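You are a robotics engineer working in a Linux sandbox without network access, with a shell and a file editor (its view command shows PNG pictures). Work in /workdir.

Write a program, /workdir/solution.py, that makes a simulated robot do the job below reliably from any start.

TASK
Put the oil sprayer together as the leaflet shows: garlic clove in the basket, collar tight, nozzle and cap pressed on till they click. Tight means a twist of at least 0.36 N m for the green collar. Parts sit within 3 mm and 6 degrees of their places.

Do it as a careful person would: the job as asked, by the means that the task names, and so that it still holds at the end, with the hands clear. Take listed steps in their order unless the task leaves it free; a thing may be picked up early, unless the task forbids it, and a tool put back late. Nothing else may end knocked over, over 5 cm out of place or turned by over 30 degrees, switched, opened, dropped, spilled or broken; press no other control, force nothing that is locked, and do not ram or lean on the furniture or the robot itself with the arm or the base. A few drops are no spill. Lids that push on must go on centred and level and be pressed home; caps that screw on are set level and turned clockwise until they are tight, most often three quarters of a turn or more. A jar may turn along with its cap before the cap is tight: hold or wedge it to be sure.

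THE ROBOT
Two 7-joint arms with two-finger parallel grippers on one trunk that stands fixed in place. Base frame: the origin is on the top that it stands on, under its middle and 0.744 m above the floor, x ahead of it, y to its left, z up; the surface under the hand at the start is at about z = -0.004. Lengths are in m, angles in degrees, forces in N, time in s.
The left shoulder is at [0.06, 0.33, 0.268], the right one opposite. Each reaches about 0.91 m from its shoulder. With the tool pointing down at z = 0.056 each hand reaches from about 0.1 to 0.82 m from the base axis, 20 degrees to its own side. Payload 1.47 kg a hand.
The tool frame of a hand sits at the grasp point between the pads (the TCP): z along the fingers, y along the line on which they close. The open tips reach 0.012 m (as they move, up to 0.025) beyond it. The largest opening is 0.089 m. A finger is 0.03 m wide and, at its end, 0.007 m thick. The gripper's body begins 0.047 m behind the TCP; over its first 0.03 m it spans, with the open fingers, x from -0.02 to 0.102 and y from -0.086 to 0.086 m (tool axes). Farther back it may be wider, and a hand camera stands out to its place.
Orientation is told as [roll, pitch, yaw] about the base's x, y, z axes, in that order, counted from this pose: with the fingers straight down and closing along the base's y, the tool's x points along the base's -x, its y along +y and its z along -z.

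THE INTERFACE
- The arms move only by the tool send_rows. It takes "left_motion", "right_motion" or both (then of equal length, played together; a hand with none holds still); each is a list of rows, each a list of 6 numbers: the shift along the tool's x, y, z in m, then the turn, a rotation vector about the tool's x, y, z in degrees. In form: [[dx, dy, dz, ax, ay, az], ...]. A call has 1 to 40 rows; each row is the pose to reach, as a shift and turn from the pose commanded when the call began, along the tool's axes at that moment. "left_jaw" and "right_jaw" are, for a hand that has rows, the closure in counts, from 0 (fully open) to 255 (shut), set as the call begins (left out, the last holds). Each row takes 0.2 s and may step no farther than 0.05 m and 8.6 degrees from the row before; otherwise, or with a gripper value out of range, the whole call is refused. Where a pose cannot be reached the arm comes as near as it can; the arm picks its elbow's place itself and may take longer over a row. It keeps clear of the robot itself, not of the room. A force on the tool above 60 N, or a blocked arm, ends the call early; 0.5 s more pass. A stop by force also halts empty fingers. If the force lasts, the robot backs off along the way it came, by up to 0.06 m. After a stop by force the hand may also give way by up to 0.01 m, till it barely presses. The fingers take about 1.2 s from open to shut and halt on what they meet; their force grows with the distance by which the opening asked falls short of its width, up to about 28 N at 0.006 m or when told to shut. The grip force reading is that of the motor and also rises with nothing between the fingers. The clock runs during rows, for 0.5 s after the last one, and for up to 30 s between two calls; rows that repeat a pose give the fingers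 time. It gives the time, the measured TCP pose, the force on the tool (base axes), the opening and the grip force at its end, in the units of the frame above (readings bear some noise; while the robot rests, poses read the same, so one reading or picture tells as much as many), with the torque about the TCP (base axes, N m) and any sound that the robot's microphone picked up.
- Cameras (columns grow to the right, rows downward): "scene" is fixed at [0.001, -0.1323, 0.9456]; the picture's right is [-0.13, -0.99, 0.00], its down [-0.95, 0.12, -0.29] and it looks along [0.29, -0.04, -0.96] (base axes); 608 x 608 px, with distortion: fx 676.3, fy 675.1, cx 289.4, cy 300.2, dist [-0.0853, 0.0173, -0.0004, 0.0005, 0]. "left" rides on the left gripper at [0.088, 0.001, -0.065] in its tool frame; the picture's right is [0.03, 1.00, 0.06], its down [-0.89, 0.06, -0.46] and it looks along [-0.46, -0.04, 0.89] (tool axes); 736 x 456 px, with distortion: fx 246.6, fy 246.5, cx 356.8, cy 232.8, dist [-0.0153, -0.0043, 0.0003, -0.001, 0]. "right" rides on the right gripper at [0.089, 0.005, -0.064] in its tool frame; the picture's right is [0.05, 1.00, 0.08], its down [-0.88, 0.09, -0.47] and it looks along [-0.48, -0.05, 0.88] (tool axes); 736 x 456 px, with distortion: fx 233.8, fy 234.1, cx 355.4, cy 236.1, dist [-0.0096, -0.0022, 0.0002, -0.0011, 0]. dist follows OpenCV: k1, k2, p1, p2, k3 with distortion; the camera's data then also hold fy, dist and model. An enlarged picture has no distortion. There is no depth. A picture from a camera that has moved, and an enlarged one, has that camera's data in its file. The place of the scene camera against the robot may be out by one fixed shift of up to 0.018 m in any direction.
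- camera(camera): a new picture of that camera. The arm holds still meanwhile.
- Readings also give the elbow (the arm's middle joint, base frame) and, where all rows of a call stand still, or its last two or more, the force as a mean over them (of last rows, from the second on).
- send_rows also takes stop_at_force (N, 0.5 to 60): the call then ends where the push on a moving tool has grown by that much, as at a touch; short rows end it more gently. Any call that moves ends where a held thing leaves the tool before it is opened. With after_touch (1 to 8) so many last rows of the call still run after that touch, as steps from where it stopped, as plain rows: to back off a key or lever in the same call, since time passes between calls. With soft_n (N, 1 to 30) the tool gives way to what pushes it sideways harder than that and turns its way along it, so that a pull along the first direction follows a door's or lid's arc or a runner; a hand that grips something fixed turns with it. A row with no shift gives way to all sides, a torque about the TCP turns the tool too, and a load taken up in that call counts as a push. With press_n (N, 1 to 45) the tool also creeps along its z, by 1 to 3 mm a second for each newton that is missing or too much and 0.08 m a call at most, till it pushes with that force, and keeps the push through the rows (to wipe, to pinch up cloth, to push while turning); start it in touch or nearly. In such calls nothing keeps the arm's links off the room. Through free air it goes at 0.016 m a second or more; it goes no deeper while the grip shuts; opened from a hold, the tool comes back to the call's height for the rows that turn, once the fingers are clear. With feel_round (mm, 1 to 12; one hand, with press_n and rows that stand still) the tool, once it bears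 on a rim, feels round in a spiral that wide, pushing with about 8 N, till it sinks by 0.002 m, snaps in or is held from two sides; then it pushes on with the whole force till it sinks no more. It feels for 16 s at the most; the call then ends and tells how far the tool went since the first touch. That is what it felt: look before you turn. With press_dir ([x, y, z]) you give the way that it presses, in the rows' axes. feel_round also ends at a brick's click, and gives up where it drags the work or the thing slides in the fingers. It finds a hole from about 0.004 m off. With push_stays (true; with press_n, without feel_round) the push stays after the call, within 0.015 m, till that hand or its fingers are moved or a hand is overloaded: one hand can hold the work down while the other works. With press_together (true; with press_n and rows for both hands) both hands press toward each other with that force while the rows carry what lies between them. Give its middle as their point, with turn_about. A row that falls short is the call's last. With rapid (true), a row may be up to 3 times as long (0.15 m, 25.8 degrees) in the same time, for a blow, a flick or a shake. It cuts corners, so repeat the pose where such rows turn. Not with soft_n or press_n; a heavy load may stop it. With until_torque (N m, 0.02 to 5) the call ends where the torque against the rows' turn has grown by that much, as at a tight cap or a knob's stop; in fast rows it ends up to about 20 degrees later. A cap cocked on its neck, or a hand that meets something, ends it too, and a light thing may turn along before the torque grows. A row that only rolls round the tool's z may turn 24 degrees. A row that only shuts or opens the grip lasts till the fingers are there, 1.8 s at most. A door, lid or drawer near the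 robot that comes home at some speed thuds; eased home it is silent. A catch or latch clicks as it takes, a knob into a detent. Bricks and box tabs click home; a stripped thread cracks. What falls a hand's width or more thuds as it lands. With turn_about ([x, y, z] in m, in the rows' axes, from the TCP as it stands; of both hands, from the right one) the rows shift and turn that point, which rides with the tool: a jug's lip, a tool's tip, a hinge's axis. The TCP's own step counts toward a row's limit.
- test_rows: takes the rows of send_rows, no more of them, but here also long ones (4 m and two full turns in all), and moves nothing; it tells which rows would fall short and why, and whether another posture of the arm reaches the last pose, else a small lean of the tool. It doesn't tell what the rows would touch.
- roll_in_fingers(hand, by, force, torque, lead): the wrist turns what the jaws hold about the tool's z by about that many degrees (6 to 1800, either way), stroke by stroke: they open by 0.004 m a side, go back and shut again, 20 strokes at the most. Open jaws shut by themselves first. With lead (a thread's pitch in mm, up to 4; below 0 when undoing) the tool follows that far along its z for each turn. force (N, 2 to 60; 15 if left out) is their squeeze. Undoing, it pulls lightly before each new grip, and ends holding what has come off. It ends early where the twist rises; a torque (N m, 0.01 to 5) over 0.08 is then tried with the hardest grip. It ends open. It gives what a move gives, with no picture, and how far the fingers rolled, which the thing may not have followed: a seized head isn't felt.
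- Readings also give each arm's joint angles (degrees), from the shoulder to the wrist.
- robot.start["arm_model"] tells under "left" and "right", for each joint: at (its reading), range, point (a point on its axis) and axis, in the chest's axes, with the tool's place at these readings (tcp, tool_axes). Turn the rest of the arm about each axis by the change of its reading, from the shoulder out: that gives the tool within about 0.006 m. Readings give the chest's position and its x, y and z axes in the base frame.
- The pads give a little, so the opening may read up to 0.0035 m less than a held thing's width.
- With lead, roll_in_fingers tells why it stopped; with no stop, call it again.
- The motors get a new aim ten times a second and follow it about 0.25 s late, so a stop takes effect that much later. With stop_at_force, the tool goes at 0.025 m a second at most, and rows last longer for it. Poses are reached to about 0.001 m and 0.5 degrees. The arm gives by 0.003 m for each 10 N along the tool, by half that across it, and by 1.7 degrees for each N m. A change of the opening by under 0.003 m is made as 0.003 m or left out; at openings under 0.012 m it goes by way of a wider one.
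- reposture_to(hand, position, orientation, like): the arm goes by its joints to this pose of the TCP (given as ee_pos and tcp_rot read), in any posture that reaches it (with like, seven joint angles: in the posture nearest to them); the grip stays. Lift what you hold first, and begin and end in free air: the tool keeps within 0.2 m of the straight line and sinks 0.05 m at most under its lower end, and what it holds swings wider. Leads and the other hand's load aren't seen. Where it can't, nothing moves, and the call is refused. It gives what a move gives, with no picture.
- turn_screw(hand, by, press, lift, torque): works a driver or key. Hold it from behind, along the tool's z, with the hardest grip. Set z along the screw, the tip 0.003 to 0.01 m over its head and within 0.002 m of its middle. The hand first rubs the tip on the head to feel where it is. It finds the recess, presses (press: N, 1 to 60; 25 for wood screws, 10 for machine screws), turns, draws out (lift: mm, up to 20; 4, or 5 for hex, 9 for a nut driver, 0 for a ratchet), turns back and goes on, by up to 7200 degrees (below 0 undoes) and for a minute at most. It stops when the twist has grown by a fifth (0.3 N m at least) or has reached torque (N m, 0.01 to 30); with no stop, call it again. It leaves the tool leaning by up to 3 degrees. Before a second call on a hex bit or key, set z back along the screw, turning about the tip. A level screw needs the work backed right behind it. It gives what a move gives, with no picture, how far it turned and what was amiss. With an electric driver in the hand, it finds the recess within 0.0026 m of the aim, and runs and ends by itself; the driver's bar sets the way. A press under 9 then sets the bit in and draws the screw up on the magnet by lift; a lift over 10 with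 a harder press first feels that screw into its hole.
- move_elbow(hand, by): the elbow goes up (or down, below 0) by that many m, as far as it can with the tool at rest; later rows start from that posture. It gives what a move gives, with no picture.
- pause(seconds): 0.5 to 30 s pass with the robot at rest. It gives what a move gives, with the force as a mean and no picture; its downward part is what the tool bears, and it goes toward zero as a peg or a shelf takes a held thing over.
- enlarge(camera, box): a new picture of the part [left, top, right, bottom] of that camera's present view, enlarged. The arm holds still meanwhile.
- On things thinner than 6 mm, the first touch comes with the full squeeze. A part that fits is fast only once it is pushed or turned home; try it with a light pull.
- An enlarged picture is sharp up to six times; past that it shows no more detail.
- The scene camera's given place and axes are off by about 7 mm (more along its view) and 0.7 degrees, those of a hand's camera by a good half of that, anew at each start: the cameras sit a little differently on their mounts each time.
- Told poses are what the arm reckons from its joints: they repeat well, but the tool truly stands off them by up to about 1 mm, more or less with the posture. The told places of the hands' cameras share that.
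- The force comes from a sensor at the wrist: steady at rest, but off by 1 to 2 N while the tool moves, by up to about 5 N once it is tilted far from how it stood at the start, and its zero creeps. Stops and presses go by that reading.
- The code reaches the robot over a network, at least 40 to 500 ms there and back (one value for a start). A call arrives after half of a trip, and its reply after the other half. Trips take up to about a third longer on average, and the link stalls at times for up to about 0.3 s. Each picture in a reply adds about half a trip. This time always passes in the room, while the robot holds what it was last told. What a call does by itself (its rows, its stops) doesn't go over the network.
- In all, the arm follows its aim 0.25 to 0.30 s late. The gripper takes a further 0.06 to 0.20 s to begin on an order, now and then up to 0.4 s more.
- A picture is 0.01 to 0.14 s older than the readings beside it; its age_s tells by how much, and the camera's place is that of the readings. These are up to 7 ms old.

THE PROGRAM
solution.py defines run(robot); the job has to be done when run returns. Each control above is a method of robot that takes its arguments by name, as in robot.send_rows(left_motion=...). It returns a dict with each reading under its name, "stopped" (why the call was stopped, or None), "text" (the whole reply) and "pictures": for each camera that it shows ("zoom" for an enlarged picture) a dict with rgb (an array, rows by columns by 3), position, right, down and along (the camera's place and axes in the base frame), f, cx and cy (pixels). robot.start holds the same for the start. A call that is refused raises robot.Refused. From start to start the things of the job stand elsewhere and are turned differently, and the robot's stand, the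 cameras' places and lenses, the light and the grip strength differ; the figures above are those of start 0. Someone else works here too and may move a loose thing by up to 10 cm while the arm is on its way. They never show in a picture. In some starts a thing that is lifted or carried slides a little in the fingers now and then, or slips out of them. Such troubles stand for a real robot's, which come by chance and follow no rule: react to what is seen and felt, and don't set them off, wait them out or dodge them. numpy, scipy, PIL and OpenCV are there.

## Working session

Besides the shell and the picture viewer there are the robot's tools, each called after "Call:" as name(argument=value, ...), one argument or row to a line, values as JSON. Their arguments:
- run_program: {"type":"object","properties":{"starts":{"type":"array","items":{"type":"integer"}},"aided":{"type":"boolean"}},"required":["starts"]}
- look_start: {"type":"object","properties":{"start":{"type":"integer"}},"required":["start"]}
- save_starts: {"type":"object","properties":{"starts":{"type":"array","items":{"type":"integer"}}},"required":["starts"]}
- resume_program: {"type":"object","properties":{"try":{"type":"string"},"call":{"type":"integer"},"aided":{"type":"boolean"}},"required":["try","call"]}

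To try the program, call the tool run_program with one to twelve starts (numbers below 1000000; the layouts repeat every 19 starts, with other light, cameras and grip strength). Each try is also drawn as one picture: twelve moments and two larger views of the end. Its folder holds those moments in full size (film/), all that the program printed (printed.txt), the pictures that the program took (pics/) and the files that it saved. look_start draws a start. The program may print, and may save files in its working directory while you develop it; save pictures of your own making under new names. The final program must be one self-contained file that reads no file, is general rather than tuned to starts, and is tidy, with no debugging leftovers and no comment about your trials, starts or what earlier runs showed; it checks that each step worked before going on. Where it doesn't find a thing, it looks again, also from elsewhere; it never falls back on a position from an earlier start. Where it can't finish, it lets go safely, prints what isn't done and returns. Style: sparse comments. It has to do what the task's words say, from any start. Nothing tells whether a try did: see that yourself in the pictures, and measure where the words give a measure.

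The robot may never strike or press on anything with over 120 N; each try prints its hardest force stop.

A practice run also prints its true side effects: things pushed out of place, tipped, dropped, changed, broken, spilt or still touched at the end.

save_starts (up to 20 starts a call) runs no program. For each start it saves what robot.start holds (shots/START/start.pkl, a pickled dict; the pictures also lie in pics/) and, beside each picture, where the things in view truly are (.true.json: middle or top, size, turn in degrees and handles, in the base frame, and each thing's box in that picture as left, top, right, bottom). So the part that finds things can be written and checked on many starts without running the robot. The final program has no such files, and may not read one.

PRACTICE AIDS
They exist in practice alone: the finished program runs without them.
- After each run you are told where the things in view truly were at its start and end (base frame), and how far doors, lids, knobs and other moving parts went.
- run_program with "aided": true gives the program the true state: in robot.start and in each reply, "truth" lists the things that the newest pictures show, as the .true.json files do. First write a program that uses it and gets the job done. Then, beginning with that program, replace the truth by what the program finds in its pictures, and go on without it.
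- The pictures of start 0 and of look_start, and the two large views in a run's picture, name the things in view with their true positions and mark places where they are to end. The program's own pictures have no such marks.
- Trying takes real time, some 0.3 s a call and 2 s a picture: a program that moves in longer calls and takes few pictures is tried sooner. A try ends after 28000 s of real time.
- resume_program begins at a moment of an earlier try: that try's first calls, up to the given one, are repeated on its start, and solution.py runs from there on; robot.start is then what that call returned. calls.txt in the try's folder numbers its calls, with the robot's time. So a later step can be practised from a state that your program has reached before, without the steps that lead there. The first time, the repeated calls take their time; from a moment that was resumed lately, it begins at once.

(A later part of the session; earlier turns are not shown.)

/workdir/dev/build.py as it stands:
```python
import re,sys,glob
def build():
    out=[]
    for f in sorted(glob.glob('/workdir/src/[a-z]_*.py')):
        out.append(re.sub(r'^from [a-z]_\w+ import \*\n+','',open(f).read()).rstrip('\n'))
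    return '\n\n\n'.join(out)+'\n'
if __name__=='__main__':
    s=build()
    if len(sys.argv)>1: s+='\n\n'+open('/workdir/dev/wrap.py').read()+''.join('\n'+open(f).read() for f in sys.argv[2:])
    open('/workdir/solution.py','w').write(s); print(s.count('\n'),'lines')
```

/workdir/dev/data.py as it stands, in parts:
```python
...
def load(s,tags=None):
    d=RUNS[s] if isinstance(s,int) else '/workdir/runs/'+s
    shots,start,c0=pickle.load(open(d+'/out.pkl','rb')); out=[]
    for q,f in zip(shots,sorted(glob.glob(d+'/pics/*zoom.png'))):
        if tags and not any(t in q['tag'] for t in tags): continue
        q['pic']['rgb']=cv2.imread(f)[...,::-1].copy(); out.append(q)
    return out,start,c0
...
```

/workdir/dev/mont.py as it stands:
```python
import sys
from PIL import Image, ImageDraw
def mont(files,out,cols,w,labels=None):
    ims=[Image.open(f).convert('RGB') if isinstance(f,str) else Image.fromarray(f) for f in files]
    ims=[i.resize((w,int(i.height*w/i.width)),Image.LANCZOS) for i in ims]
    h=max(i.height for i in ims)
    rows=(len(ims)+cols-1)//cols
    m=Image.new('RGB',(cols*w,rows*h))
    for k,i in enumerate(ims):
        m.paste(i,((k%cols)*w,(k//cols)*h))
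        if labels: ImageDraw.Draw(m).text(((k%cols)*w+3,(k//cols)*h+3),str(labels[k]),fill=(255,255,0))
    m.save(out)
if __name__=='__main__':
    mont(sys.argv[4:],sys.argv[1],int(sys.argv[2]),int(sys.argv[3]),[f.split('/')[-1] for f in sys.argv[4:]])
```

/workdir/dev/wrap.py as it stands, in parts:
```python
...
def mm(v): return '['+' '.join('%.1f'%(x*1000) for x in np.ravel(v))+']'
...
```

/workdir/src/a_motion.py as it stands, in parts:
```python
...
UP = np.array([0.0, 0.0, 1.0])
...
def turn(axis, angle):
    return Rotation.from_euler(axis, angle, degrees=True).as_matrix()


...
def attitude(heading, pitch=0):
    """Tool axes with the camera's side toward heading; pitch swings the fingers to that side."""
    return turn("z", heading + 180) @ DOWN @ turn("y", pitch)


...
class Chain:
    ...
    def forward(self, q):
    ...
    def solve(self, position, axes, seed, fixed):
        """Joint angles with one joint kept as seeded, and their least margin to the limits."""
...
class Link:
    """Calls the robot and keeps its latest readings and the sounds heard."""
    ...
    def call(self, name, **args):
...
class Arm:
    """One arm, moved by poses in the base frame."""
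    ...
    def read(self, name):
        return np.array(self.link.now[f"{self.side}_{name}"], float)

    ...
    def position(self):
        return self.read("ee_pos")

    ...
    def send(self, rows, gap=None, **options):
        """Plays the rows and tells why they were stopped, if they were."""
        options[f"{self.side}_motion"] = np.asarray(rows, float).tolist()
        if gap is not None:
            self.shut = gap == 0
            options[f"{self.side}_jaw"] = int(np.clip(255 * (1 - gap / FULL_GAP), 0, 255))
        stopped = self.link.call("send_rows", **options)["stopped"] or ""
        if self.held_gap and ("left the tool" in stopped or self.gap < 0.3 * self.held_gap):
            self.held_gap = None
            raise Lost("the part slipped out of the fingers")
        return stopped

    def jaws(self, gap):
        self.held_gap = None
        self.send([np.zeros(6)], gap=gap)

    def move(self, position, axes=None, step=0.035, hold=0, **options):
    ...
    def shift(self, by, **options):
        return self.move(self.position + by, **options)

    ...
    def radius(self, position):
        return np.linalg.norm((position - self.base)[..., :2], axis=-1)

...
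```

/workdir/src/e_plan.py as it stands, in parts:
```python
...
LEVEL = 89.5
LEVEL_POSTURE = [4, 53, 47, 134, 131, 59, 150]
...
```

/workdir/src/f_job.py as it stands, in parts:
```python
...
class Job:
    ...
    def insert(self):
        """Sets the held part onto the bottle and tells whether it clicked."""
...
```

View /workdir/runs/018_start2/film.png

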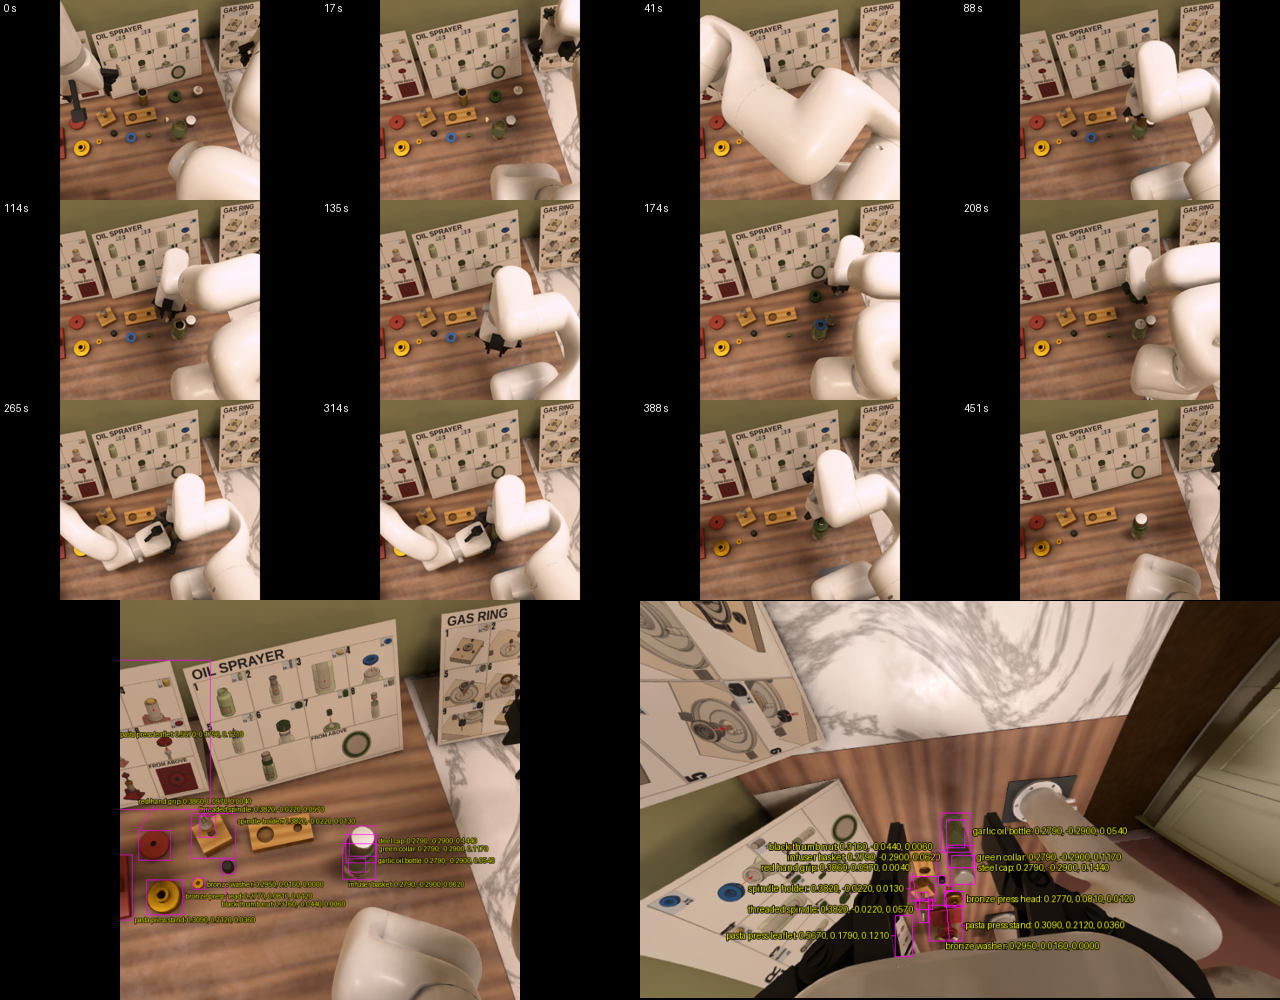

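```bash
cd /workdir && cat > /tmp/l2.py <<'EOF'
import sys,re; sys.path.insert(0,'/workdir/dev')
from data import *
from e_plan import *
class R: start=pickle.load(open('/workdir/runs/018_start5/out.pkl','rb'))[1]
l=Arm(Link(R),'left')
H=range(-110,-55,10); print('       ',list(H))
for y in (-.06,-.12,-.18,-.26,-.34,-.41):
  for x in (.18,.26,.34,.40):
    o=[]
    for h in H:
        A=attitude(h,LEVEL); p=np.array([x,y,.08])-.01*A[:,2]; s=''
        for j7 in (140,150):
            q,m=l.chain.solve(p,A,LEVEL_POSTURE[:6]+[j7],6); P=l.chain.forward(q)[2]
            s+='%3.0f '%(P[3,2]*100) if m>4 else '  - '
        o.append(s+'r%2.0f'%(l.radius(P[4])*100))
    print(x,y,' | '.join(o))
EOF
python /tmp/l2.py
```

```text
        [-110, -100, -90, -80, -70, -60]
0.18 -0.06   -   - r29 |  16  24 r25 |  35  43 r21 |  42  47 r17 |  43  47 r15 |  42   - r15
0.26 -0.06   -   - r35 |   -   - r31 |  20  29 r27 |  35  42 r23 |  41  46 r20 |  43  46 r18
0.34 -0.06   -   - r40 |   -   - r37 |   -   - r34 |  25  32 r30 |  36  42 r27 |  41  45 r24
0.4 -0.06   -   - r44 |   -   - r41 |   -   - r39 |  16  20 r36 |  30  37 r32 |  38  43 r29
0.18 -0.12   -   - r33 |  26  34 r29 |  37  43 r25 |  41  46 r22 |  42  46 r21 |   -   - r21
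0.26 -0.12   -   - r38 |   -   - r35 |  27  35 r31 |  37  42 r27 |  41  45 r25 |  42  46 r23
0.34 -0.12   -   - r42 |   -   - r40 |   -  16 r37 |  29  36 r33 |  37  42 r30 |  40  44 r28
0.4 -0.12   -   - r43 |   -   - r43 |   -   - r42 |  22  28 r38 |  32  38 r35 |  38  42 r32
0.18 -0.18   -   - r37 |  28  35 r33 |  36  42 r30 |  40  44 r28 |  41   - r27 |   -   - r27
0.26 -0.18   -   - r41 |  15  18 r39 |  29  36 r35 |  37  42 r32 |  40  44 r30 |  41   - r29
0.34 -0.18   -   - r45 |   -   - r43 |  19  24 r41 |  31  36 r37 |  37  41 r34 |  40  43 r33
0.4 -0.18   -   - r45 |   -   - r45 |   -   - r45 |  25  30 r42 |  33  38 r39 |  37  42 r36
0.18 -0.26   -   - r44 |  27  33 r40 |  35  40 r37 |  38  42 r35 |   -   - r34 |   -  44 r35
0.26 -0.26   -   - r46 |  17  21 r45 |  29  34 r41 |  35  40 r38 |  38  42 r37 |   -   - r36
0.34 -0.26   -   - r49 |   -   - r48 |  21  25 r46 |  30  35 r43 |  36  40 r41 |  38   - r40
0.4 -0.26   -   - r50 |   -   - r51 |   -   - r50 |  25  30 r47 |  32  37 r44 |  36  40 r43
0.18 -0.34   -   - r50 |  25  30 r47 |  32  37 r44 |  36  40 r43 |   -   - r42 |  39  42 r43
0.26 -0.34   -   - r51 |  15  19 r51 |  27  32 r48 |  33  37 r45 |  36   - r44 |   -   - r44
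0.34 -0.34   -   - r53 |   -   - r53 |  19  23 r52 |  29  33 r49 |  34  37 r47 |   -   - r47
0.4 -0.34   -   - r54 |   -   - r54 |   -   - r55 |  24  28 r53 |  30  34 r51 |  34   - r49
0.18 -0.41   -   - r55 |  22  26 r53 |  29  33 r51 |  34  37 r49 |   -   - r49 |  37  39 r50
0.26 -0.41   -   - r55 |   -   - r56 |  24  28 r54 |  30  34 r52 |  34   - r51 |   -  38 r51
0.34 -0.41   -   - r58 |   -   - r57 |   -  18 r58 |  26  30 r55 |  31  34 r54 |   -   - r53
0.4 -0.41   -   - r60 |   -   - r58 |   -   - r59 |  21  24 r59 |  28  31 r57 |  31   - r56
```

```bash
cd /workdir && for s in 17 22; do n=$(grep -n "snap" runs/016_start$s/log.txt | head -1 | cut -d: -f1); sed -n "$((n-12)),$((n))p" runs/016_start$s/log.txt | grep -A20 touch | sed 's/q\[[^]]*\]//; s/send_rows//' | cut -c1-190; echo; done
cat > dev/x_head.py <<'EOF'
def mini(robot):
    global NOTES
    NOTES=open('notes.txt','w')
    st=pickle.load(open(RUN+'/out.pkl','rb'))[1]
    for k in ('arm_model',): robot.start.setdefault(k,st[k])
    L=Link(robot); return L,Arm(L,'right')
EOF
cat > /tmp/x1.py <<'EOF'
RUN='/workdir/runs/018_start11'
def run(robot):
    L,r=mini(robot); L.watch='nozzle'; print(robot.start.keys())
    q=L.call('send_rows',right_motion=[[0]*6]*3,press_n=10,feel_round=2); print(q['text'][:1500])
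    print(L.truth['pump'],L.truth['bottle'])
    print(' '*3000)
EOF
python dev/build.py dev dev/x_head.py /tmp/x1.py
```

```text
157 (8.3)  315.5 r [280.4 -148.8 183.8] [-0.1 0.1 29.7] F[-0.1 0.3 2.4] T[0.08 -0.06 -0.01] g15.6  row 4 (right hand): touch  ('nozzle', [0.28, -0.15, 0.163], 59.0, 0)
158 (6.6)  316.6 r [279.8 -148.9 183.4] [0.2 -0.3 30.3] F[1.2 -0.2 5.9] T[0.03 -0.06 0.00] g15.6    ('nozzle', [0.279, -0.149, 0.162], 59.0, 0)
159 (6.0)  317.6 r [280.3 -148.7 182.7] [-0.1 0.0 29.8] F[-0.6 0.4 8.2] T[0.05 -0.05 -0.01] g15.6    ('nozzle', [0.28, -0.149, 0.162], 59.0, 0)
160 (5.5)  318.6 r [280.9 -148.5 182.2] [0.2 0.2 30.2] F[-1.9 -0.2 13.8] T[0.04 0.03 -0.01] g15.6    ('nozzle', [0.28, -0.149, 0.161], 59.0, 0)
161 (5.9)  319.6 r [280.7 -148.5 182.0] [0.1 0.1 30.2] F[-0.8 -0.3 16.1] T[0.03 0.00 -0.01] g15.6    ('nozzle', [0.28, -0.149, 0.161], 59.0, 0)
162 (5.4)  320.6 r [280.5 -148.4 181.7] [-0.1 -0.3 29.7] F[-0.9 -0.8 20.8] T[-0.01 -0.01 -0.01] g15.6    ('nozzle', [0.28, -0.149, 0.16], 59.0, 0)
163 (5.9)  321.6 r [280.8 -148.6 181.5] [0.0 0.2 29.8] F[-1.4 -0.3 25.9] T[0.01 0.01 -0.01] g15.6    ('nozzle', [0.28, -0.149, 0.16], 59.0, 0)
164 (5.8)  322.6 r [280.8 -148.5 180.2] [0.2 0.0 30.3] F[-1.8 -0.6 28.5] T[0.04 0.04 0.00] g15.6    ('nozzle', [0.28, -0.149, 0.159], 59.0, 0)
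165 (6.5)  323.7 r [280.4 -148.4 179.9] [-0.3 -0.2 30.0] F[-0.6 -0.6 31.3] T[0.04 -0.03 -0.01] g15.6    ('nozzle', [0.28, -0.149, 0.159], 59.0, 0)
166 (5.3)  324.7 r [280.8 -149.1 179.2] [0.2 -0.2 30.1] F[-1.0 -0.2 35.8] T[0.03 0.01 0.01] g15.6    ('nozzle', [0.28, -0.149, 0.158], 59.0, 0)
167 (6.2)  325.7 r [280.7 -148.7 174.7] [-0.3 0.2 29.8] F[-0.6 0.1 30.0] T[0.04 -0.02 -0.06] g15.6   {'heard': 'snap'} ('nozzle', [0.28, -0.149, 0.154], 59.0, 0)

155 (7.1)  292.3 r [237.0 -236.2 170.4] [-0.1 0.0 120.1] F[-0.6 0.2 1.5] T[-0.02 0.00 0.00] g14.8  row 4 (right hand): touch  ('nozzle', [0.237, -0.236, 0.15], -42.0, 0)
156 (4.4)  293.1 r [237.2 -236.0 170.0] [-0.1 0.1 120.1] F[-1.2 -0.3 4.0] T[-0.04 0.00 0.00] g14.8    ('nozzle', [0.237, -0.236, 0.149], -42.0, 0)
157 (6.0)  294.0 r [237.4 -236.4 169.5] [-0.3 0.1 120.1] F[-1.7 0.2 7.0] T[-0.03 0.04 0.00] g14.8    ('nozzle', [0.238, -0.236, 0.149], -42.0, 0)
158 (4.8)  294.8 r [237.1 -236.1 169.0] [0.2 0.0 119.7] F[-1.7 -0.8 9.7] T[-0.06 0.04 0.01] g14.8    ('nozzle', [0.237, -0.236, 0.148], -43.0, 0)
159 (5.0)  295.7 r [237.2 -235.5 167.5] [0.0 0.2 120.2] F[-1.8 -1.4 11.7] T[-0.09 0.03 0.00] g14.8    ('nozzle', [0.237, -0.235, 0.147], -42.0, 0)
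160 (5.5)  296.5 r [237.2 -235.8 167.1] [-0.1 -0.1 119.8] F[-2.5 -0.8 13.5] T[-0.06 0.05 0.01] g14.8    ('nozzle', [0.237, -0.235, 0.147], -43.0, 0)
161 (5.1)  297.4 r [237.0 -236.2 162.8] [-0.1 -0.2 119.8] F[-0.4 0.7 8.8] T[-0.02 -0.01 0.01] g14.8   {'heard': 'snap'} ('nozzle', [0.237, -0.236, 0.142], -43.0, 0)

1557 lines
```

Call:
resume_program(
  try="018_start11",
  call=197,
  aided=true,
)

```text
start 11: the program ran to its end; ended at 384 s after 1 calls; force stops 0; side effects: spray nozzle is still touched; picture: runs/019_start11/film.png
truly, at the start (base frame, m): garlic oil bottle middle [0.267, -0.328, 0.053], turned 148.0 degrees; infuser basket middle [0.264, -0.175, 0.048], turned -137.0 degrees; peeled garlic clove middle [0.422, -0.298, 0.003], turned 91.0 degrees; blue seal middle [0.403, -0.388, 0.001], turned -140.0 degrees; white pump middle [0.373, -0.311, 0.03], turned 25.0 degrees; green collar middle [0.397, -0.527, 0.012], turned 87.0 degrees; green nozzle middle [0.301, -0.067, 0.004], turned -169.0 degrees; steel cap middle [0.286, -0.415, 0.015], turned -102.0 degrees; threaded spindle middle [0.392, -0.045, 0.049], turned 82.0 degrees; pasta press leaflet middle [0.581, 0.147, 0.135], turned -90.0 degrees; spindle holder middle [0.392, -0.045, 0.01], turned -98.0 degrees; red hand grip middle [0.39, 0.058, 0.003], turned -75.0 degrees; black thumb nut middle [0.332, 0.006, 0.004], turned 134.0 degrees; bronze press head middle [0.303, 0.065, 0.01], turned 102.0 degrees; bronze washer middle [0.27, -0.003, -0.001], turned -91.0 degrees; pump holder middle [0.353, -0.19, 0.007], turned -96.0 degrees
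truly, at the end (base frame, m): garlic oil bottle middle [0.267, -0.327, 0.053], turned 147.0 degrees; infuser basket middle [0.268, -0.326, 0.061], turned -138.0 degrees; peeled garlic clove middle [0.27, -0.326, 0.021], turned 128.0 degrees; blue seal middle [0.268, -0.327, 0.112], turned -115.0 degrees; white pump middle [0.268, -0.327, 0.113], turned -7.0 degrees; green collar middle [0.267, -0.327, 0.116], turned -173.0 degrees; green nozzle middle [0.267, -0.327, 0.153], turned -170.0 degrees; steel cap middle [0.286, -0.415, 0.015], turned -102.0 degrees; pump holder middle [0.353, -0.19, 0.007], turned -96.0 degrees; threaded spindle middle [0.392, -0.045, 0.049], turned 82.0 degrees; bronze press head middle [0.303, 0.065, 0.01], turned 102.0 degrees; black thumb nut middle [0.332, 0.006, 0.004], turned 134.0 degrees; red hand grip middle [0.39, 0.058, 0.003], turned -75.0 degrees; pasta press stand middle [0.35, 0.201, 0.039], turned -76.0 degrees; bronze washer middle [0.27, -0.003, -0.001], turned -91.0 degrees; oil sprayer leaflet middle [0.583, -0.303, 0.135], turned -90.0 degrees
```

```bash
cd /workdir && cat runs/019_start11/printed.txt | grep -v "^left\|^ *$" | cut -c1-700; cat runs/019_start11/log.txt; sed -n 1,12p runs/016_start11/printed.txt | head -0; ls runs/018_start11/pics | sed -n 45,52p
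```

```text
dict_keys(['stopped', 'text', 'clock', 'left_ee_pos', 'left_tcp_rot', 'left_contact_force', 'left_wrist_torque', 'left_finger_gap', 'left_grasp_force', 'left_joint angles', 'left_elbow', 'right_ee_pos', 'right_tcp_rot', 'right_contact_force', 'right_wrist_torque', 'right_finger_gap', 'right_grasp_force', 'right_joint angles', 'right_elbow', "right joints allow a turn about the tool's z of", 'chest position', 'chest axes', 'stopped in row 4 (right hand)', 'truth', 'pictures', 'arm_model'])
clock: 383.9
right_ee_pos: [0.2682, -0.326, 0.175]
right_tcp_rot: [0.4, 0.2, -131.2]
right_contact_force: [0.5, -0.3, 6.6]
right_mean force: [-2.12, -0.31, 7.87]
right_wrist_torque: [0.03, -0.22, 0.0]
right_finger_gap: 0.0152
right_grasp_force: 28.3
right_joint angles: [12.1, -57.7, -10.4, 167.8, -9.6, 69.3, -38.9]
right_elbow: [-0.1531, -0.386, 0.468]
right joints allow a turn about the tool's z of: [230.0, -190.0]
the right tool went since the first touch: [-0.0011, -0.0001, -0.0007]
chest position: [0.0001, 0.0001, 0.2681]
chest axes: [[1.0, 0.0, 0.0001], [0.0, 1.0, -0.0001], [-0.0001, 0.0001, 1.0]]
{'name': 'white pump', 'centre': [0.268, -0.327, 0.113], 'size': [0.038, 0.038, 0.068], 'yaw': -7.0, 'tilt': 0, 'foot_top_z': [0.079, 0.147]} {'name': 'garlic oil bottle', 'centre': [0.267, -0.327, 0.053], 'size': [0.056, 0.056, 0.114], 'yaw': 147.0, 'tilt': 0, 'foot_top_z': [-0.004, 0.11]}
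1 (57.3) send 383.9 r [268.2 -326.0 175.0] [0.4 0.2 -131.2] F[0.5 -0.3 6.6] T[0.03 -0.22 0.00] g15.2 q[12 -58 -10 168 -10 69 -39]  {'the right tool went since the first touch': '[-0.0011, -0.0001, -0.0007]'} nozzle 267 -327 153 y-170.0 t0
062_zoom.json
062_zoom.png
065_zoom.json
065_zoom.png
072_zoom.json
072_zoom.png
081_zoom.json
081_zoom.png
```

```bash
cd /workdir && cat > /tmp/x1.py <<'EOF'
RUN='/workdir/runs/018_start11'
def run(robot):
    L,r=mini(robot); L.watch='nozzle'; p0=r.position+[-.0003,0,0]
    for dx,dy in ((0,0),(-1,0),(1,0),(0,1),(0,-1),(-1,1),(-1,-1),(-2,0),(2,0),(0,2),(0,-2),(3.5,0)):
        r.shift(.004*UP); r.move(p0+[dx*.001,dy*.001,.003],hold=1); z=r.read('contact_force'); a=r.position
        r.shift(-.009*UP,step=.0008,stop_at_force=3)
        T=L.truth; print(dx,dy,mm(a-p0),mm(r.position-p0),r.read('contact_force')-z,T['nozzle']['centre'],T['nozzle']['foot_top_z'],T['pump']['centre'],T['pump']['foot_top_z'],file=NOTES,flush=True)
        if r.position[2]<p0[2]-.0024: break
    print(' '*3000)
EOF
python dev/build.py dev dev/x_head.py /tmp/x1.py
```

```text
1560 lines
```

Call:
resume_program(
  try="018_start11",
  call=197,
  aided=true,
)

```text
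start 11: the program ran to its end; ended at 416 s after 36 calls; force stops 0; side effects: spray nozzle is still touched; picture: runs/020_start11/film.png
truly, at the start (base frame, m): garlic oil bottle middle [0.267, -0.328, 0.053], turned 148.0 degrees; infuser basket middle [0.264, -0.175, 0.048], turned -137.0 degrees; peeled garlic clove middle [0.422, -0.298, 0.003], turned 91.0 degrees; blue seal middle [0.403, -0.388, 0.001], turned -140.0 degrees; white pump middle [0.373, -0.311, 0.03], turned 25.0 degrees; green collar middle [0.397, -0.527, 0.012], turned 87.0 degrees; green nozzle middle [0.301, -0.067, 0.004], turned -169.0 degrees; steel cap middle [0.286, -0.415, 0.015], turned -102.0 degrees; threaded spindle middle [0.392, -0.045, 0.049], turned 82.0 degrees; pasta press leaflet middle [0.581, 0.147, 0.135], turned -90.0 degrees; spindle holder middle [0.392, -0.045, 0.01], turned -98.0 degrees; red hand grip middle [0.39, 0.058, 0.003], turned -75.0 degrees; black thumb nut middle [0.332, 0.006, 0.004], turned 134.0 degrees; bronze press head middle [0.303, 0.065, 0.01], turned 102.0 degrees; bronze washer middle [0.27, -0.003, -0.001], turned -91.0 degrees; pump holder middle [0.353, -0.19, 0.007], turned -96.0 degrees
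truly, at the end (base frame, m): garlic oil bottle middle [0.268, -0.328, 0.053], turned 147.0 degrees; infuser basket middle [0.268, -0.327, 0.061], turned -138.0 degrees; white pump middle [0.268, -0.328, 0.113], turned -7.0 degrees; green collar middle [0.268, -0.328, 0.115], turned -173.0 degrees; green nozzle middle [0.271, -0.328, 0.156], turned -167.0 degrees; steel cap middle [0.286, -0.415, 0.015], turned -102.0 degrees; pump holder middle [0.353, -0.19, 0.007], turned -96.0 degrees; threaded spindle middle [0.392, -0.045, 0.049], turned 82.0 degrees; bronze press head middle [0.303, 0.065, 0.01], turned 102.0 degrees; black thumb nut middle [0.332, 0.006, 0.004], turned 134.0 degrees; red hand grip middle [0.39, 0.058, 0.003], turned -75.0 degrees; pasta press stand middle [0.35, 0.201, 0.039], turned -76.0 degrees; bronze washer middle [0.27, -0.003, -0.001], turned -91.0 degrees; oil sprayer leaflet middle [0.583, -0.303, 0.135], turned -90.0 degrees; spindle holder middle [0.392, -0.045, 0.01], turned -98.0 degrees; pasta press leaflet middle [0.581, 0.147, 0.135], turned -90.0 degrees
```

```bash
cd /workdir && cat $(ls -d runs/* | tail -1)/notes.txt
```

```text
0 0 [-0.1 0.3 3.6] [0.1 0.0 -0.2] [-0.7 -0.3  1. ] [0.268, -0.327, 0.155] [0.147, 0.163] [0.268, -0.327, 0.113] [0.079, 0.147]
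-1 0 [0.0 0.0 3.1] [-0.3 0.3 -0.1] [-0.5  0.   1.2] [0.268, -0.327, 0.155] [0.147, 0.163] [0.268, -0.327, 0.113] [0.079, 0.147]
1 0 [0.6 -0.2 2.9] [1.5 -0.2 -0.4] [-0.2 -0.4  1.1] [0.269, -0.328, 0.155] [0.146, 0.163] [0.269, -0.328, 0.113] [0.079, 0.147]
0 1 [0.0 0.8 3.7] [0.6 1.2 -0.4] [-0.5 -0.1  1.1] [0.268, -0.326, 0.155] [0.146, 0.164] [0.268, -0.327, 0.113] [0.079, 0.147]
0 -1 [-0.5 -0.8 3.6] [0.5 -0.5 0.0] [ 0.6 -0.3  0.9] [0.269, -0.328, 0.155] [0.147, 0.164] [0.269, -0.328, 0.113] [0.079, 0.147]
-1 1 [-0.8 0.6 2.7] [-0.4 0.6 -0.7] [-0.1 -0.3  0.7] [0.267, -0.327, 0.155] [0.147, 0.163] [0.269, -0.328, 0.113] [0.079, 0.147]
-1 -1 [-0.2 -0.7 3.1] [0.5 -0.9 -0.7] [-0.1  0.9  1. ] [0.268, -0.328, 0.155] [0.147, 0.163] [0.268, -0.328, 0.113] [0.079, 0.147]
-2 0 [-1.2 0.3 3.8] [-1.2 -0.1 -0.5] [-0.2 -0.3  1.2] [0.267, -0.328, 0.155] [0.147, 0.163] [0.267, -0.328, 0.113] [0.079, 0.147]
2 0 [2.3 0.6 3.7] [2.1 0.8 0.0] [0.  0.  0.5] [0.27, -0.327, 0.156] [0.147, 0.164] [0.267, -0.328, 0.113] [0.079, 0.147]
0 2 [0.0 1.9 2.9] [0.2 1.2 -0.8] [-0.9 -0.1  0.6] [0.268, -0.326, 0.155] [0.147, 0.163] [0.267, -0.328, 0.113] [0.079, 0.147]
0 -2 [0.0 -1.2 2.5] [0.2 -1.1 -0.7] [-0.5  0.6  1.2] [0.268, -0.329, 0.155] [0.147, 0.163] [0.268, -0.328, 0.113] [0.079, 0.147]
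3.5 0 [3.4 -0.2 3.0] [3.4 -0.3 -0.2] [0.1 0.1 0.7] [0.271, -0.328, 0.156] [0.147, 0.164] [0.268, -0.328, 0.113] [0.079, 0.147]
```

```bash
cd /workdir && cat > /tmp/x1.py <<'EOF'
RUN='/workdir/runs/018_start11'
def run(robot):
    L,r=mini(robot); L.watch='nozzle'; p0=r.position; zero=np.array([-1.2,-.4,.1])
    def st(dz):
        F=r.read('contact_force')-zero; s=.5*(p0-r.position)+.00015*F; s[2]=dz; r.shift(s); T=L.truth
        print('%.1f'%(dz*1e3),mm(r.position-p0),(r.read('contact_force')-zero).round(1),T['nozzle']['centre'],T['nozzle']['foot_top_z'],T['nozzle']['tilt'],T['pump']['foot_top_z'],file=NOTES,flush=True)
        return (r.read('contact_force')-zero)[2]
    for top in (8,13,17,20):
        for i in range(10):
            if st(.002)>top: break
        for i in range(10):
            F=st(-.002*-1 if 0 else -0) if 0 else None
            break
    print(' '*3000)
def run(robot):
    L,r=mini(robot); L.watch='nozzle'; p0=r.position; zero=np.array([-1.2,-.4,.1])
    def st(dz):
        F=r.read('contact_force')-zero; s=.5*(p0-r.position)+.00015*F; s[2]=dz; r.shift(s); T=L.truth
        print('%.1f'%(dz*1e3),mm(r.position-p0),(r.read('contact_force')-zero).round(1),T['nozzle']['centre'],T['nozzle']['foot_top_z'],T['nozzle']['tilt'],T['pump']['foot_top_z'],file=NOTES,flush=True)
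        return (r.read('contact_force')-zero)[2]
    F=1
    for top in (8,13,17,20):
        for i in range(6):
            F=st(-min(.003,.0005+.0004*(top-F)))
            if F>top-1: break
        for i in range(6):
            F=st(max(.001,.0002*F))
            if F<.7: break
        F=st(.001)
        if F<-1.5: break
    print(' '*3000)
EOF
python dev/build.py dev dev/x_head.py /tmp/x1.py
```

```text
1582 lines
```

Call:
resume_program(
  try="018_start11",
  call=197,
  aided=true,
)

```text
start 11: the program ran to its end; ended at 401 s after 43 calls; force stops 0; side effects: spray nozzle is still touched; picture: runs/021_start11/film.png
truly, at the start (base frame, m): garlic oil bottle middle [0.267, -0.328, 0.053], turned 148.0 degrees; infuser basket middle [0.264, -0.175, 0.048], turned -137.0 degrees; peeled garlic clove middle [0.422, -0.298, 0.003], turned 91.0 degrees; blue seal middle [0.403, -0.388, 0.001], turned -140.0 degrees; white pump middle [0.373, -0.311, 0.03], turned 25.0 degrees; green collar middle [0.397, -0.527, 0.012], turned 87.0 degrees; green nozzle middle [0.301, -0.067, 0.004], turned -169.0 degrees; steel cap middle [0.286, -0.415, 0.015], turned -102.0 degrees; threaded spindle middle [0.392, -0.045, 0.049], turned 82.0 degrees; pasta press leaflet middle [0.581, 0.147, 0.135], turned -90.0 degrees; spindle holder middle [0.392, -0.045, 0.01], turned -98.0 degrees; red hand grip middle [0.39, 0.058, 0.003], turned -75.0 degrees; black thumb nut middle [0.332, 0.006, 0.004], turned 134.0 degrees; bronze press head middle [0.303, 0.065, 0.01], turned 102.0 degrees; bronze washer middle [0.27, -0.003, -0.001], turned -91.0 degrees; pump holder middle [0.353, -0.19, 0.007], turned -96.0 degrees
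truly, at the end (base frame, m): garlic oil bottle middle [0.268, -0.327, 0.053], turned 147.0 degrees; infuser basket middle [0.268, -0.327, 0.061], turned -138.0 degrees; white pump middle [0.268, -0.328, 0.113], turned -7.0 degrees; green collar middle [0.268, -0.327, 0.116], turned -173.0 degrees; green nozzle middle [0.268, -0.328, 0.155], turned -168.0 degrees; steel cap middle [0.286, -0.415, 0.015], turned -102.0 degrees; pump holder middle [0.353, -0.19, 0.007], turned -96.0 degrees; threaded spindle middle [0.392, -0.045, 0.049], turned 82.0 degrees; bronze press head middle [0.303, 0.065, 0.01], turned 102.0 degrees; black thumb nut middle [0.332, 0.006, 0.004], turned 134.0 degrees; red hand grip middle [0.39, 0.058, 0.003], turned -75.0 degrees; pasta press stand middle [0.35, 0.201, 0.039], turned -76.0 degrees; bronze washer middle [0.27, -0.003, -0.001], turned -91.0 degrees; oil sprayer leaflet middle [0.583, -0.303, 0.135], turned -90.0 degrees; spindle holder middle [0.392, -0.045, 0.01], turned -98.0 degrees; pasta press leaflet middle [0.581, 0.147, 0.135], turned -90.0 degrees
```

```bash
cd /workdir && cat $(ls -d runs/* | tail -1)/notes.txt
```

```text
-3.0 [-0.1 0.4 -0.5] [-1.2 -0.1  5.1] [0.268, -0.327, 0.154] [0.146, 0.163] 0 [0.079, 0.147]
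-1.7 [0.4 0.4 -1.0] [-2.   0.1  7.7] [0.269, -0.327, 0.154] [0.146, 0.162] 0 [0.079, 0.148]
1.5 [-0.4 -0.2 -1.2] [0.  1.6 3.4] [0.268, -0.328, 0.154] [0.146, 0.162] 0 [0.079, 0.147]
1.0 [-0.4 -0.1 -1.2] [-0.1  1.3  4.1] [0.268, -0.328, 0.154] [0.146, 0.162] 0 [0.079, 0.147]
1.0 [-0.4 0.1 -0.7] [-0.4  0.2  3. ] [0.268, -0.327, 0.154] [0.146, 0.163] 0 [0.079, 0.147]
1.0 [-0.5 0.2 -0.3] [0.  0.2 1.5] [0.268, -0.327, 0.155] [0.147, 0.163] 0 [0.079, 0.147]
1.0 [-0.6 0.2 0.5] [0.1 0.3 0. ] [0.268, -0.327, 0.156] [0.147, 0.164] 0 [0.079, 0.147]
1.0 [-0.4 0.0 1.4] [-0.1  0.2 -0.1] [0.268, -0.327, 0.157] [0.148, 0.165] 0 [0.079, 0.147]
-3.0 [0.7 0.0 -0.5] [-1.2  0.5  2.8] [0.269, -0.328, 0.155] [0.146, 0.163] 0 [0.079, 0.148]
-3.0 [0.2 0.0 -1.3] [-1.6  0.4  6.7] [0.268, -0.327, 0.154] [0.146, 0.162] 0 [0.079, 0.147]
-3.0 [0.6 0.0 -1.8] [-2.4  0.  11.4] [0.269, -0.327, 0.154] [0.145, 0.162] 0 [0.079, 0.148]
-1.1 [0.3 0.2 -1.6] [-2.6 -0.2 13.1] [0.269, -0.327, 0.153] [0.145, 0.162] 0 [0.079, 0.147]
2.6 [-0.3 0.1 -1.9] [ 1.  -0.6  7.2] [0.268, -0.327, 0.153] [0.145, 0.161] 0 [0.079, 0.147]
1.4 [-0.2 0.1 -1.9] [ 0.2 -0.2  5.5] [0.268, -0.327, 0.153] [0.145, 0.161] 0 [0.079, 0.147]
1.1 [-0.2 0.1 -1.7] [ 0.7 -0.3  4. ] [0.268, -0.327, 0.153] [0.145, 0.162] 0 [0.079, 0.147]
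1.0 [-0.3 0.3 -1.1] [0.9 0.  2.7] [0.268, -0.327, 0.154] [0.146, 0.162] 0 [0.079, 0.147]
1.0 [-0.6 0.4 -0.9] [1.2 0.  2.4] [0.267, -0.327, 0.154] [0.146, 0.162] 0 [0.079, 0.147]
1.0 [-0.7 -0.5 -0.3] [0.8 0.9 1.3] [0.268, -0.328, 0.155] [0.147, 0.163] 0 [0.079, 0.148]
1.0 [-0.7 -0.4 0.5] [ 0.1  0.3 -0.1] [0.267, -0.328, 0.156] [0.147, 0.164] 0 [0.079, 0.147]
-3.0 [0.6 0.4 -0.7] [-1.2 -0.2  4.2] [0.269, -0.327, 0.155] [0.146, 0.163] 0 [0.079, 0.148]
-3.0 [0.8 0.4 -1.4] [-1.9 -0.2  8.2] [0.269, -0.327, 0.154] [0.146, 0.162] 0 [0.079, 0.148]
-3.0 [1.2 -0.1 -1.7] [-2.6  0.7 13.1] [0.269, -0.328, 0.153] [0.145, 0.162] 0 [0.079, 0.148]
-2.1 [0.4 0.2 -2.1] [-2.9  0.  16.2] [0.269, -0.327, 0.153] [0.145, 0.161] 0 [0.079, 0.147]
3.2 [-0.5 -0.3 -2.2] [1.2 1.6 9.6] [0.268, -0.328, 0.153] [0.145, 0.161] 1 [0.079, 0.147]
1.9 [-0.5 0.0 -2.2] [ 1.6 -0.3  6.6] [0.268, -0.327, 0.153] [0.145, 0.161] 0 [0.079, 0.147]
1.3 [-0.5 0.0 -1.7] [ 1.3 -0.2  3.9] [0.268, -0.327, 0.153] [0.145, 0.162] 0 [0.079, 0.147]
1.0 [-0.3 0.3 -1.5] [ 1.4 -0.2  3.1] [0.268, -0.327, 0.154] [0.145, 0.162] 0 [0.079, 0.147]
1.0 [0.0 0.3 -1.3] [-0.6  0.3  2.5] [0.268, -0.327, 0.154] [0.146, 0.162] 0 [0.079, 0.147]
1.0 [-0.8 0.2 -0.7] [ 1.  -0.1  1.7] [0.267, -0.327, 0.154] [0.146, 0.163] 0 [0.079, 0.147]
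1.0 [-0.1 0.2 -0.7] [0.2 0.1 1.1] [0.268, -0.327, 0.155] [0.147, 0.163] 0 [0.079, 0.147]
-3.0 [0.2 0.1 -1.1] [-1.2  0.2  5.3] [0.268, -0.327, 0.154] [0.146, 0.163] 0 [0.079, 0.147]
-3.0 [0.8 0.1 -1.5] [-2.2 -0.1  9.8] [0.269, -0.327, 0.154] [0.145, 0.162] 0 [0.079, 0.148]
-3.0 [0.7 0.1 -2.1] [-2.7  0.1 14.7] [0.269, -0.327, 0.153] [0.145, 0.161] 0 [0.079, 0.148]
-2.6 [1.1 -0.4 -2.3] [-3.4  1.3 18.9] [0.269, -0.328, 0.153] [0.145, 0.161] 0 [0.079, 0.148]
-0.9 [-0.1 0.1 -2.3] [-1.7 -0.2 18.3] [0.268, -0.327, 0.153] [0.144, 0.161] 0 [0.079, 0.147]
-1.2 [0.1 0.0 -2.6] [-2.3  2.2 20.5] [0.268, -0.328, 0.153] [0.144, 0.161] 0 [0.079, 0.147]
4.1 [-0.5 0.4 -2.5] [ 1.9 -0.8 11.9] [0.268, -0.327, 0.153] [0.144, 0.161] 1 [0.079, 0.147]
2.4 [-1.2 -0.1 -2.5] [2.1 0.7 8.9] [0.267, -0.328, 0.153] [0.144, 0.161] 0 [0.079, 0.148]
1.8 [-0.3 0.2 -2.5] [1.5 0.3 5.6] [0.268, -0.327, 0.153] [0.145, 0.161] 1 [0.079, 0.147]
1.1 [-0.8 0.3 -2.0] [1.3 0.1 4.9] [0.267, -0.327, 0.154] [0.145, 0.162] 1 [0.079, 0.148]
1.0 [-0.5 0.3 -2.0] [ 1.3 -0.1  3.6] [0.267, -0.327, 0.154] [0.145, 0.162] 1 [0.079, 0.148]
1.0 [-0.1 0.4 -1.4] [0.9 0.  2.7] [0.268, -0.327, 0.154] [0.146, 0.162] 1 [0.079, 0.147]
1.0 [-0.1 -0.5 -0.8] [0.3 1.4 2. ] [0.268, -0.328, 0.155] [0.146, 0.163] 1 [0.079, 0.148]
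```

```bash
cd /workdir && cat > /tmp/x1.py <<'EOF'
RUN='/workdir/runs/018_start11'
def run(robot):
    L,r=mini(robot); L.watch='nozzle'; p0=r.position; zero=np.array([-1.2,-.4,.1])
    def st(dz,yaw=0):
        F=r.read('contact_force')-zero; s=.5*(p0-r.position)+.00015*F; s[2]=dz; r.shift(s,axes=turn('z',yaw)@r.axes); T=L.truth
        print('%.1f'%(dz*1e3),yaw,mm(r.position-p0),(r.read('contact_force')-zero).round(1),T['nozzle']['centre'],T['nozzle']['foot_top_z'],T['nozzle']['tilt'],T['nozzle']['yaw'],T['pump']['centre'],T['pump']['yaw'],file=NOTES,flush=True)
        return (r.read('contact_force')-zero)[2]
    L.call('enlarge',camera='right',box=[290,260,413,336])
    st(-.003)
    for y in (15,15,15,15,-30,-30,-30,-30,30,30): st(0,y)
    for i in range(3): st(-.002,20);st(0,-20)
    L.call('enlarge',camera='right',box=[290,260,413,336])
    for i in range(5):
        if st(.0025)<-1: break
    print(' '*3000)
EOF
python dev/build.py dev dev/x_head.py /tmp/x1.py
```

```text
1566 lines
```

Call:
resume_program(
  try="018_start11",
  call=197,
  aided=true,
)

```text
start 11: the program ran to its end; ended at 391 s after 24 calls; force stops 0; side effects: spray nozzle is still touched; picture: runs/022_start11/film.png
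truly, at the start (base frame, m): garlic oil bottle middle [0.267, -0.328, 0.053], turned 148.0 degrees; infuser basket middle [0.264, -0.175, 0.048], turned -137.0 degrees; peeled garlic clove middle [0.422, -0.298, 0.003], turned 91.0 degrees; blue seal middle [0.403, -0.388, 0.001], turned -140.0 degrees; white pump middle [0.373, -0.311, 0.03], turned 25.0 degrees; green collar middle [0.397, -0.527, 0.012], turned 87.0 degrees; green nozzle middle [0.301, -0.067, 0.004], turned -169.0 degrees; steel cap middle [0.286, -0.415, 0.015], turned -102.0 degrees; threaded spindle middle [0.392, -0.045, 0.049], turned 82.0 degrees; pasta press leaflet middle [0.581, 0.147, 0.135], turned -90.0 degrees; spindle holder middle [0.392, -0.045, 0.01], turned -98.0 degrees; red hand grip middle [0.39, 0.058, 0.003], turned -75.0 degrees; black thumb nut middle [0.332, 0.006, 0.004], turned 134.0 degrees; bronze press head middle [0.303, 0.065, 0.01], turned 102.0 degrees; bronze washer middle [0.27, -0.003, -0.001], turned -91.0 degrees; pump holder middle [0.353, -0.19, 0.007], turned -96.0 degrees
truly, at the end (base frame, m): garlic oil bottle middle [0.268, -0.327, 0.053], turned 147.0 degrees; infuser basket middle [0.268, -0.327, 0.061], turned -138.0 degrees; white pump middle [0.268, -0.327, 0.113], turned -7.0 degrees; green collar middle [0.268, -0.327, 0.115], turned -173.0 degrees; green nozzle middle [0.268, -0.327, 0.159], turned -166.0 degrees; steel cap middle [0.286, -0.415, 0.015], turned -102.0 degrees; pump holder middle [0.353, -0.19, 0.007], turned -96.0 degrees; threaded spindle middle [0.392, -0.045, 0.049], turned 82.0 degrees; bronze press head middle [0.303, 0.065, 0.01], turned 102.0 degrees; black thumb nut middle [0.332, 0.006, 0.004], turned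 134.0 degrees; red hand grip middle [0.39, 0.058, 0.003], turned -75.0 degrees; pasta press stand middle [0.35, 0.201, 0.039], turned -76.0 degrees; bronze washer middle [0.27, -0.003, -0.001], turned -91.0 degrees; oil sprayer leaflet middle [0.583, -0.303, 0.135], turned -90.0 degrees; spindle holder middle [0.392, -0.045, 0.01], turned -98.0 degrees; pasta press leaflet middle [0.581, 0.147, 0.135], turned -90.0 degrees
```

```bash
cd /workdir && d=$(ls -d runs/* | tail -1); cat $d/notes.txt; python dev/mont.py pics/noz1.png 2 640 $d/pics/*zoom.png
```

```text
-3.0 0 [-0.1 0.1 -0.6] [-1.2 -0.3  5.1] [0.268, -0.327, 0.154] [0.146, 0.163] 0 -169.0 [0.268, -0.327, 0.113] -7.0
0.0 15 [0.2 -0.1 -0.9] [-1.3  0.4  4.7] [0.269, -0.328, 0.154] [0.146, 0.162] 0 -154.0 [0.268, -0.328, 0.113] -7.0
0.0 15 [-0.2 -0.2 -0.9] [-1.2  0.8  4.8] [0.269, -0.328, 0.154] [0.146, 0.162] 0 -139.0 [0.268, -0.328, 0.113] -7.0
0.0 15 [-0.9 0.0 -1.1] [-1.2  0.6  4.6] [0.268, -0.328, 0.154] [0.146, 0.162] 0 -124.0 [0.268, -0.328, 0.113] -7.0
0.0 15 [-0.1 -0.2 -1.1] [-1.5  0.5  5.4] [0.269, -0.328, 0.154] [0.146, 0.162] 0 -109.0 [0.269, -0.328, 0.113] -7.0
0.0 -30 [-0.7 0.3 -1.1] [-1.2  0.7  4.6] [0.268, -0.328, 0.154] [0.146, 0.162] 0 -139.0 [0.268, -0.327, 0.113] -7.0
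0.0 -30 [-0.1 -0.1 -1.0] [-1.4  0.4  4.9] [0.268, -0.328, 0.154] [0.146, 0.162] 0 -169.0 [0.268, -0.327, 0.113] -7.0
0.0 -30 [-0.2 -0.4 -1.0] [-0.1 -1.1  5. ] [0.268, -0.327, 0.154] [0.146, 0.162] 0 162.0 [0.268, -0.327, 0.113] -7.0
0.0 -30 [0.2 1.0 -1.0] [ 0.  -0.8  5. ] [0.268, -0.326, 0.154] [0.146, 0.163] 0 131.0 [0.268, -0.326, 0.113] -7.0
0.0 30 [-0.1 -0.4 -1.1] [1.  0.9 3.1] [0.268, -0.327, 0.154] [0.146, 0.162] 0 161.0 [0.268, -0.327, 0.113] -7.0
0.0 30 [-0.1 -0.3 -1.1] [-1.1  1.1  4.6] [0.268, -0.328, 0.154] [0.146, 0.162] 0 -169.0 [0.268, -0.328, 0.113] -7.0
-2.0 20 [0.4 0.2 -1.6] [-1.8  0.   7.7] [0.269, -0.327, 0.154] [0.145, 0.162] 0 -149.0 [0.269, -0.327, 0.113] -7.0
0.0 -20 [-0.2 0.0 -2.3] [-0.2  0.4  6. ] [0.268, -0.327, 0.154] [0.145, 0.162] 1 -166.0 [0.268, -0.327, 0.113] -7.0
-2.0 20 [0.8 0.3 -2.6] [-1.5  0.7 10.1] [0.269, -0.327, 0.153] [0.145, 0.162] 1 -146.0 [0.269, -0.328, 0.113] -7.0
0.0 -20 [0.0 0.4 -2.9] [-0.2 -0.3  9.3] [0.268, -0.327, 0.153] [0.145, 0.161] 1 -166.0 [0.268, -0.327, 0.113] -7.0
-2.0 20 [-0.2 0.4 -3.1] [-2.6  0.  13.4] [0.268, -0.327, 0.153] [0.145, 0.161] 1 -146.0 [0.268, -0.327, 0.113] -7.0
0.0 -20 [-0.1 0.2 -3.1] [-0.2 -0.4 11. ] [0.268, -0.327, 0.153] [0.145, 0.161] 1 -166.0 [0.268, -0.327, 0.113] -7.0
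2.5 0 [-0.5 -0.3 -2.9] [1.2 1.5 7.3] [0.268, -0.328, 0.153] [0.145, 0.161] 0 -166.0 [0.268, -0.328, 0.113] -7.0
2.5 0 [-0.3 0.0 -2.6] [1.2 0.7 3.7] [0.268, -0.327, 0.153] [0.145, 0.162] 0 -166.0 [0.268, -0.327, 0.113] -7.0
2.5 0 [-0.8 0.3 -1.5] [1.2 0.  2.2] [0.267, -0.327, 0.154] [0.146, 0.163] 1 -166.0 [0.267, -0.327, 0.113] -7.0
2.5 0 [-1.1 0.1 0.3] [ 0.2  0.5 -0.2] [0.267, -0.327, 0.156] [0.148, 0.164] 1 -166.0 [0.268, -0.327, 0.113] -7.0
2.5 0 [-0.1 0.1 2.5] [ 0.4  0.2 -0.1] [0.268, -0.327, 0.158] [0.15, 0.167] 1 -166.0 [0.268, -0.327, 0.113] -7.0
```

View /workdir/pics/noz1.png

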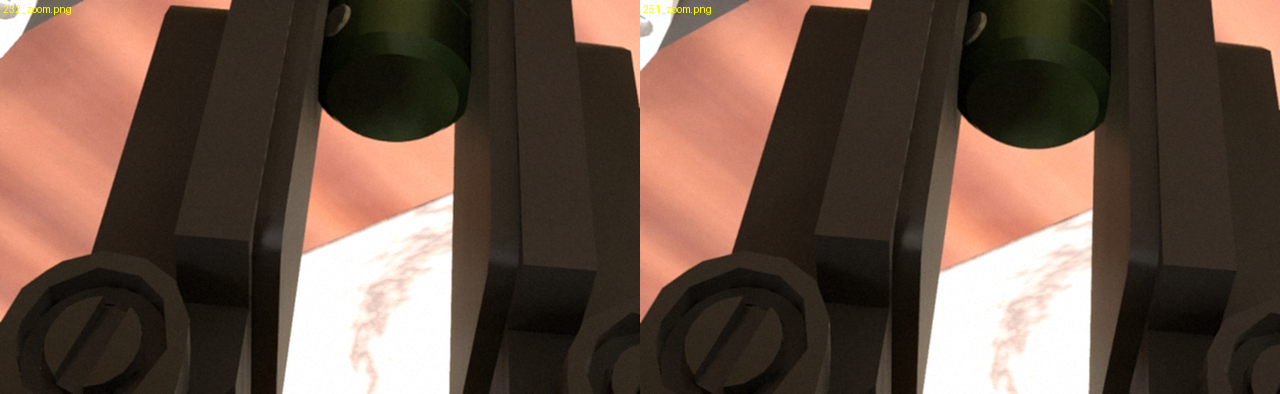

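```bash
cd /workdir && cat > /tmp/x1.py <<'EOF'
RUN='/workdir/runs/018_start11'
def run(robot):
    L,r=mini(robot); L.watch='nozzle'; p0=r.position; zero=np.array([-1.2,-.4,.1])
    def show(*a):
        T=L.truth; print(*a,mm(r.position-p0),(r.read('contact_force')-zero).round(1),T['nozzle']['centre'],T['nozzle']['foot_top_z'],T['nozzle']['tilt'],T['nozzle']['yaw'],T['pump']['centre'],L.heard,file=NOTES,flush=True)
    def st(dz,yaw=0):
        F=r.read('contact_force')-zero; s=.5*(p0-r.position)+.00015*F; s[2]=dz
        row=r.row(r.position+s,r.axes); w=np.r_[0,0,0,0,0,yaw]
        r.send([row+w,row,row-w,row] if yaw else [row]); show('%.1f'%(dz*1e3),yaw)
        return (r.read('contact_force')-zero)[2]
    if open('/tmp/mode').read().strip()=='A':
        r.shift(.0007*UP); show('up'); r.jaws(r.gap+.012); show('open'); r.shift(.035*UP); show('rise'); r.jaws(0)
        r.shift(-.04*UP,step=.004,stop_at_force=4); show('touch')
        for i in range(12):
            st(-.003)
            if L.heard: break
    else:
        for i in range(8): st(-.002,8)
        for i in range(6):
            if st(.0025)<-1: break
    print(' '*3000)
EOF
python dev/build.py dev dev/x_head.py /tmp/x1.py; echo A > /tmp/mode
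```

```text
1572 lines
```

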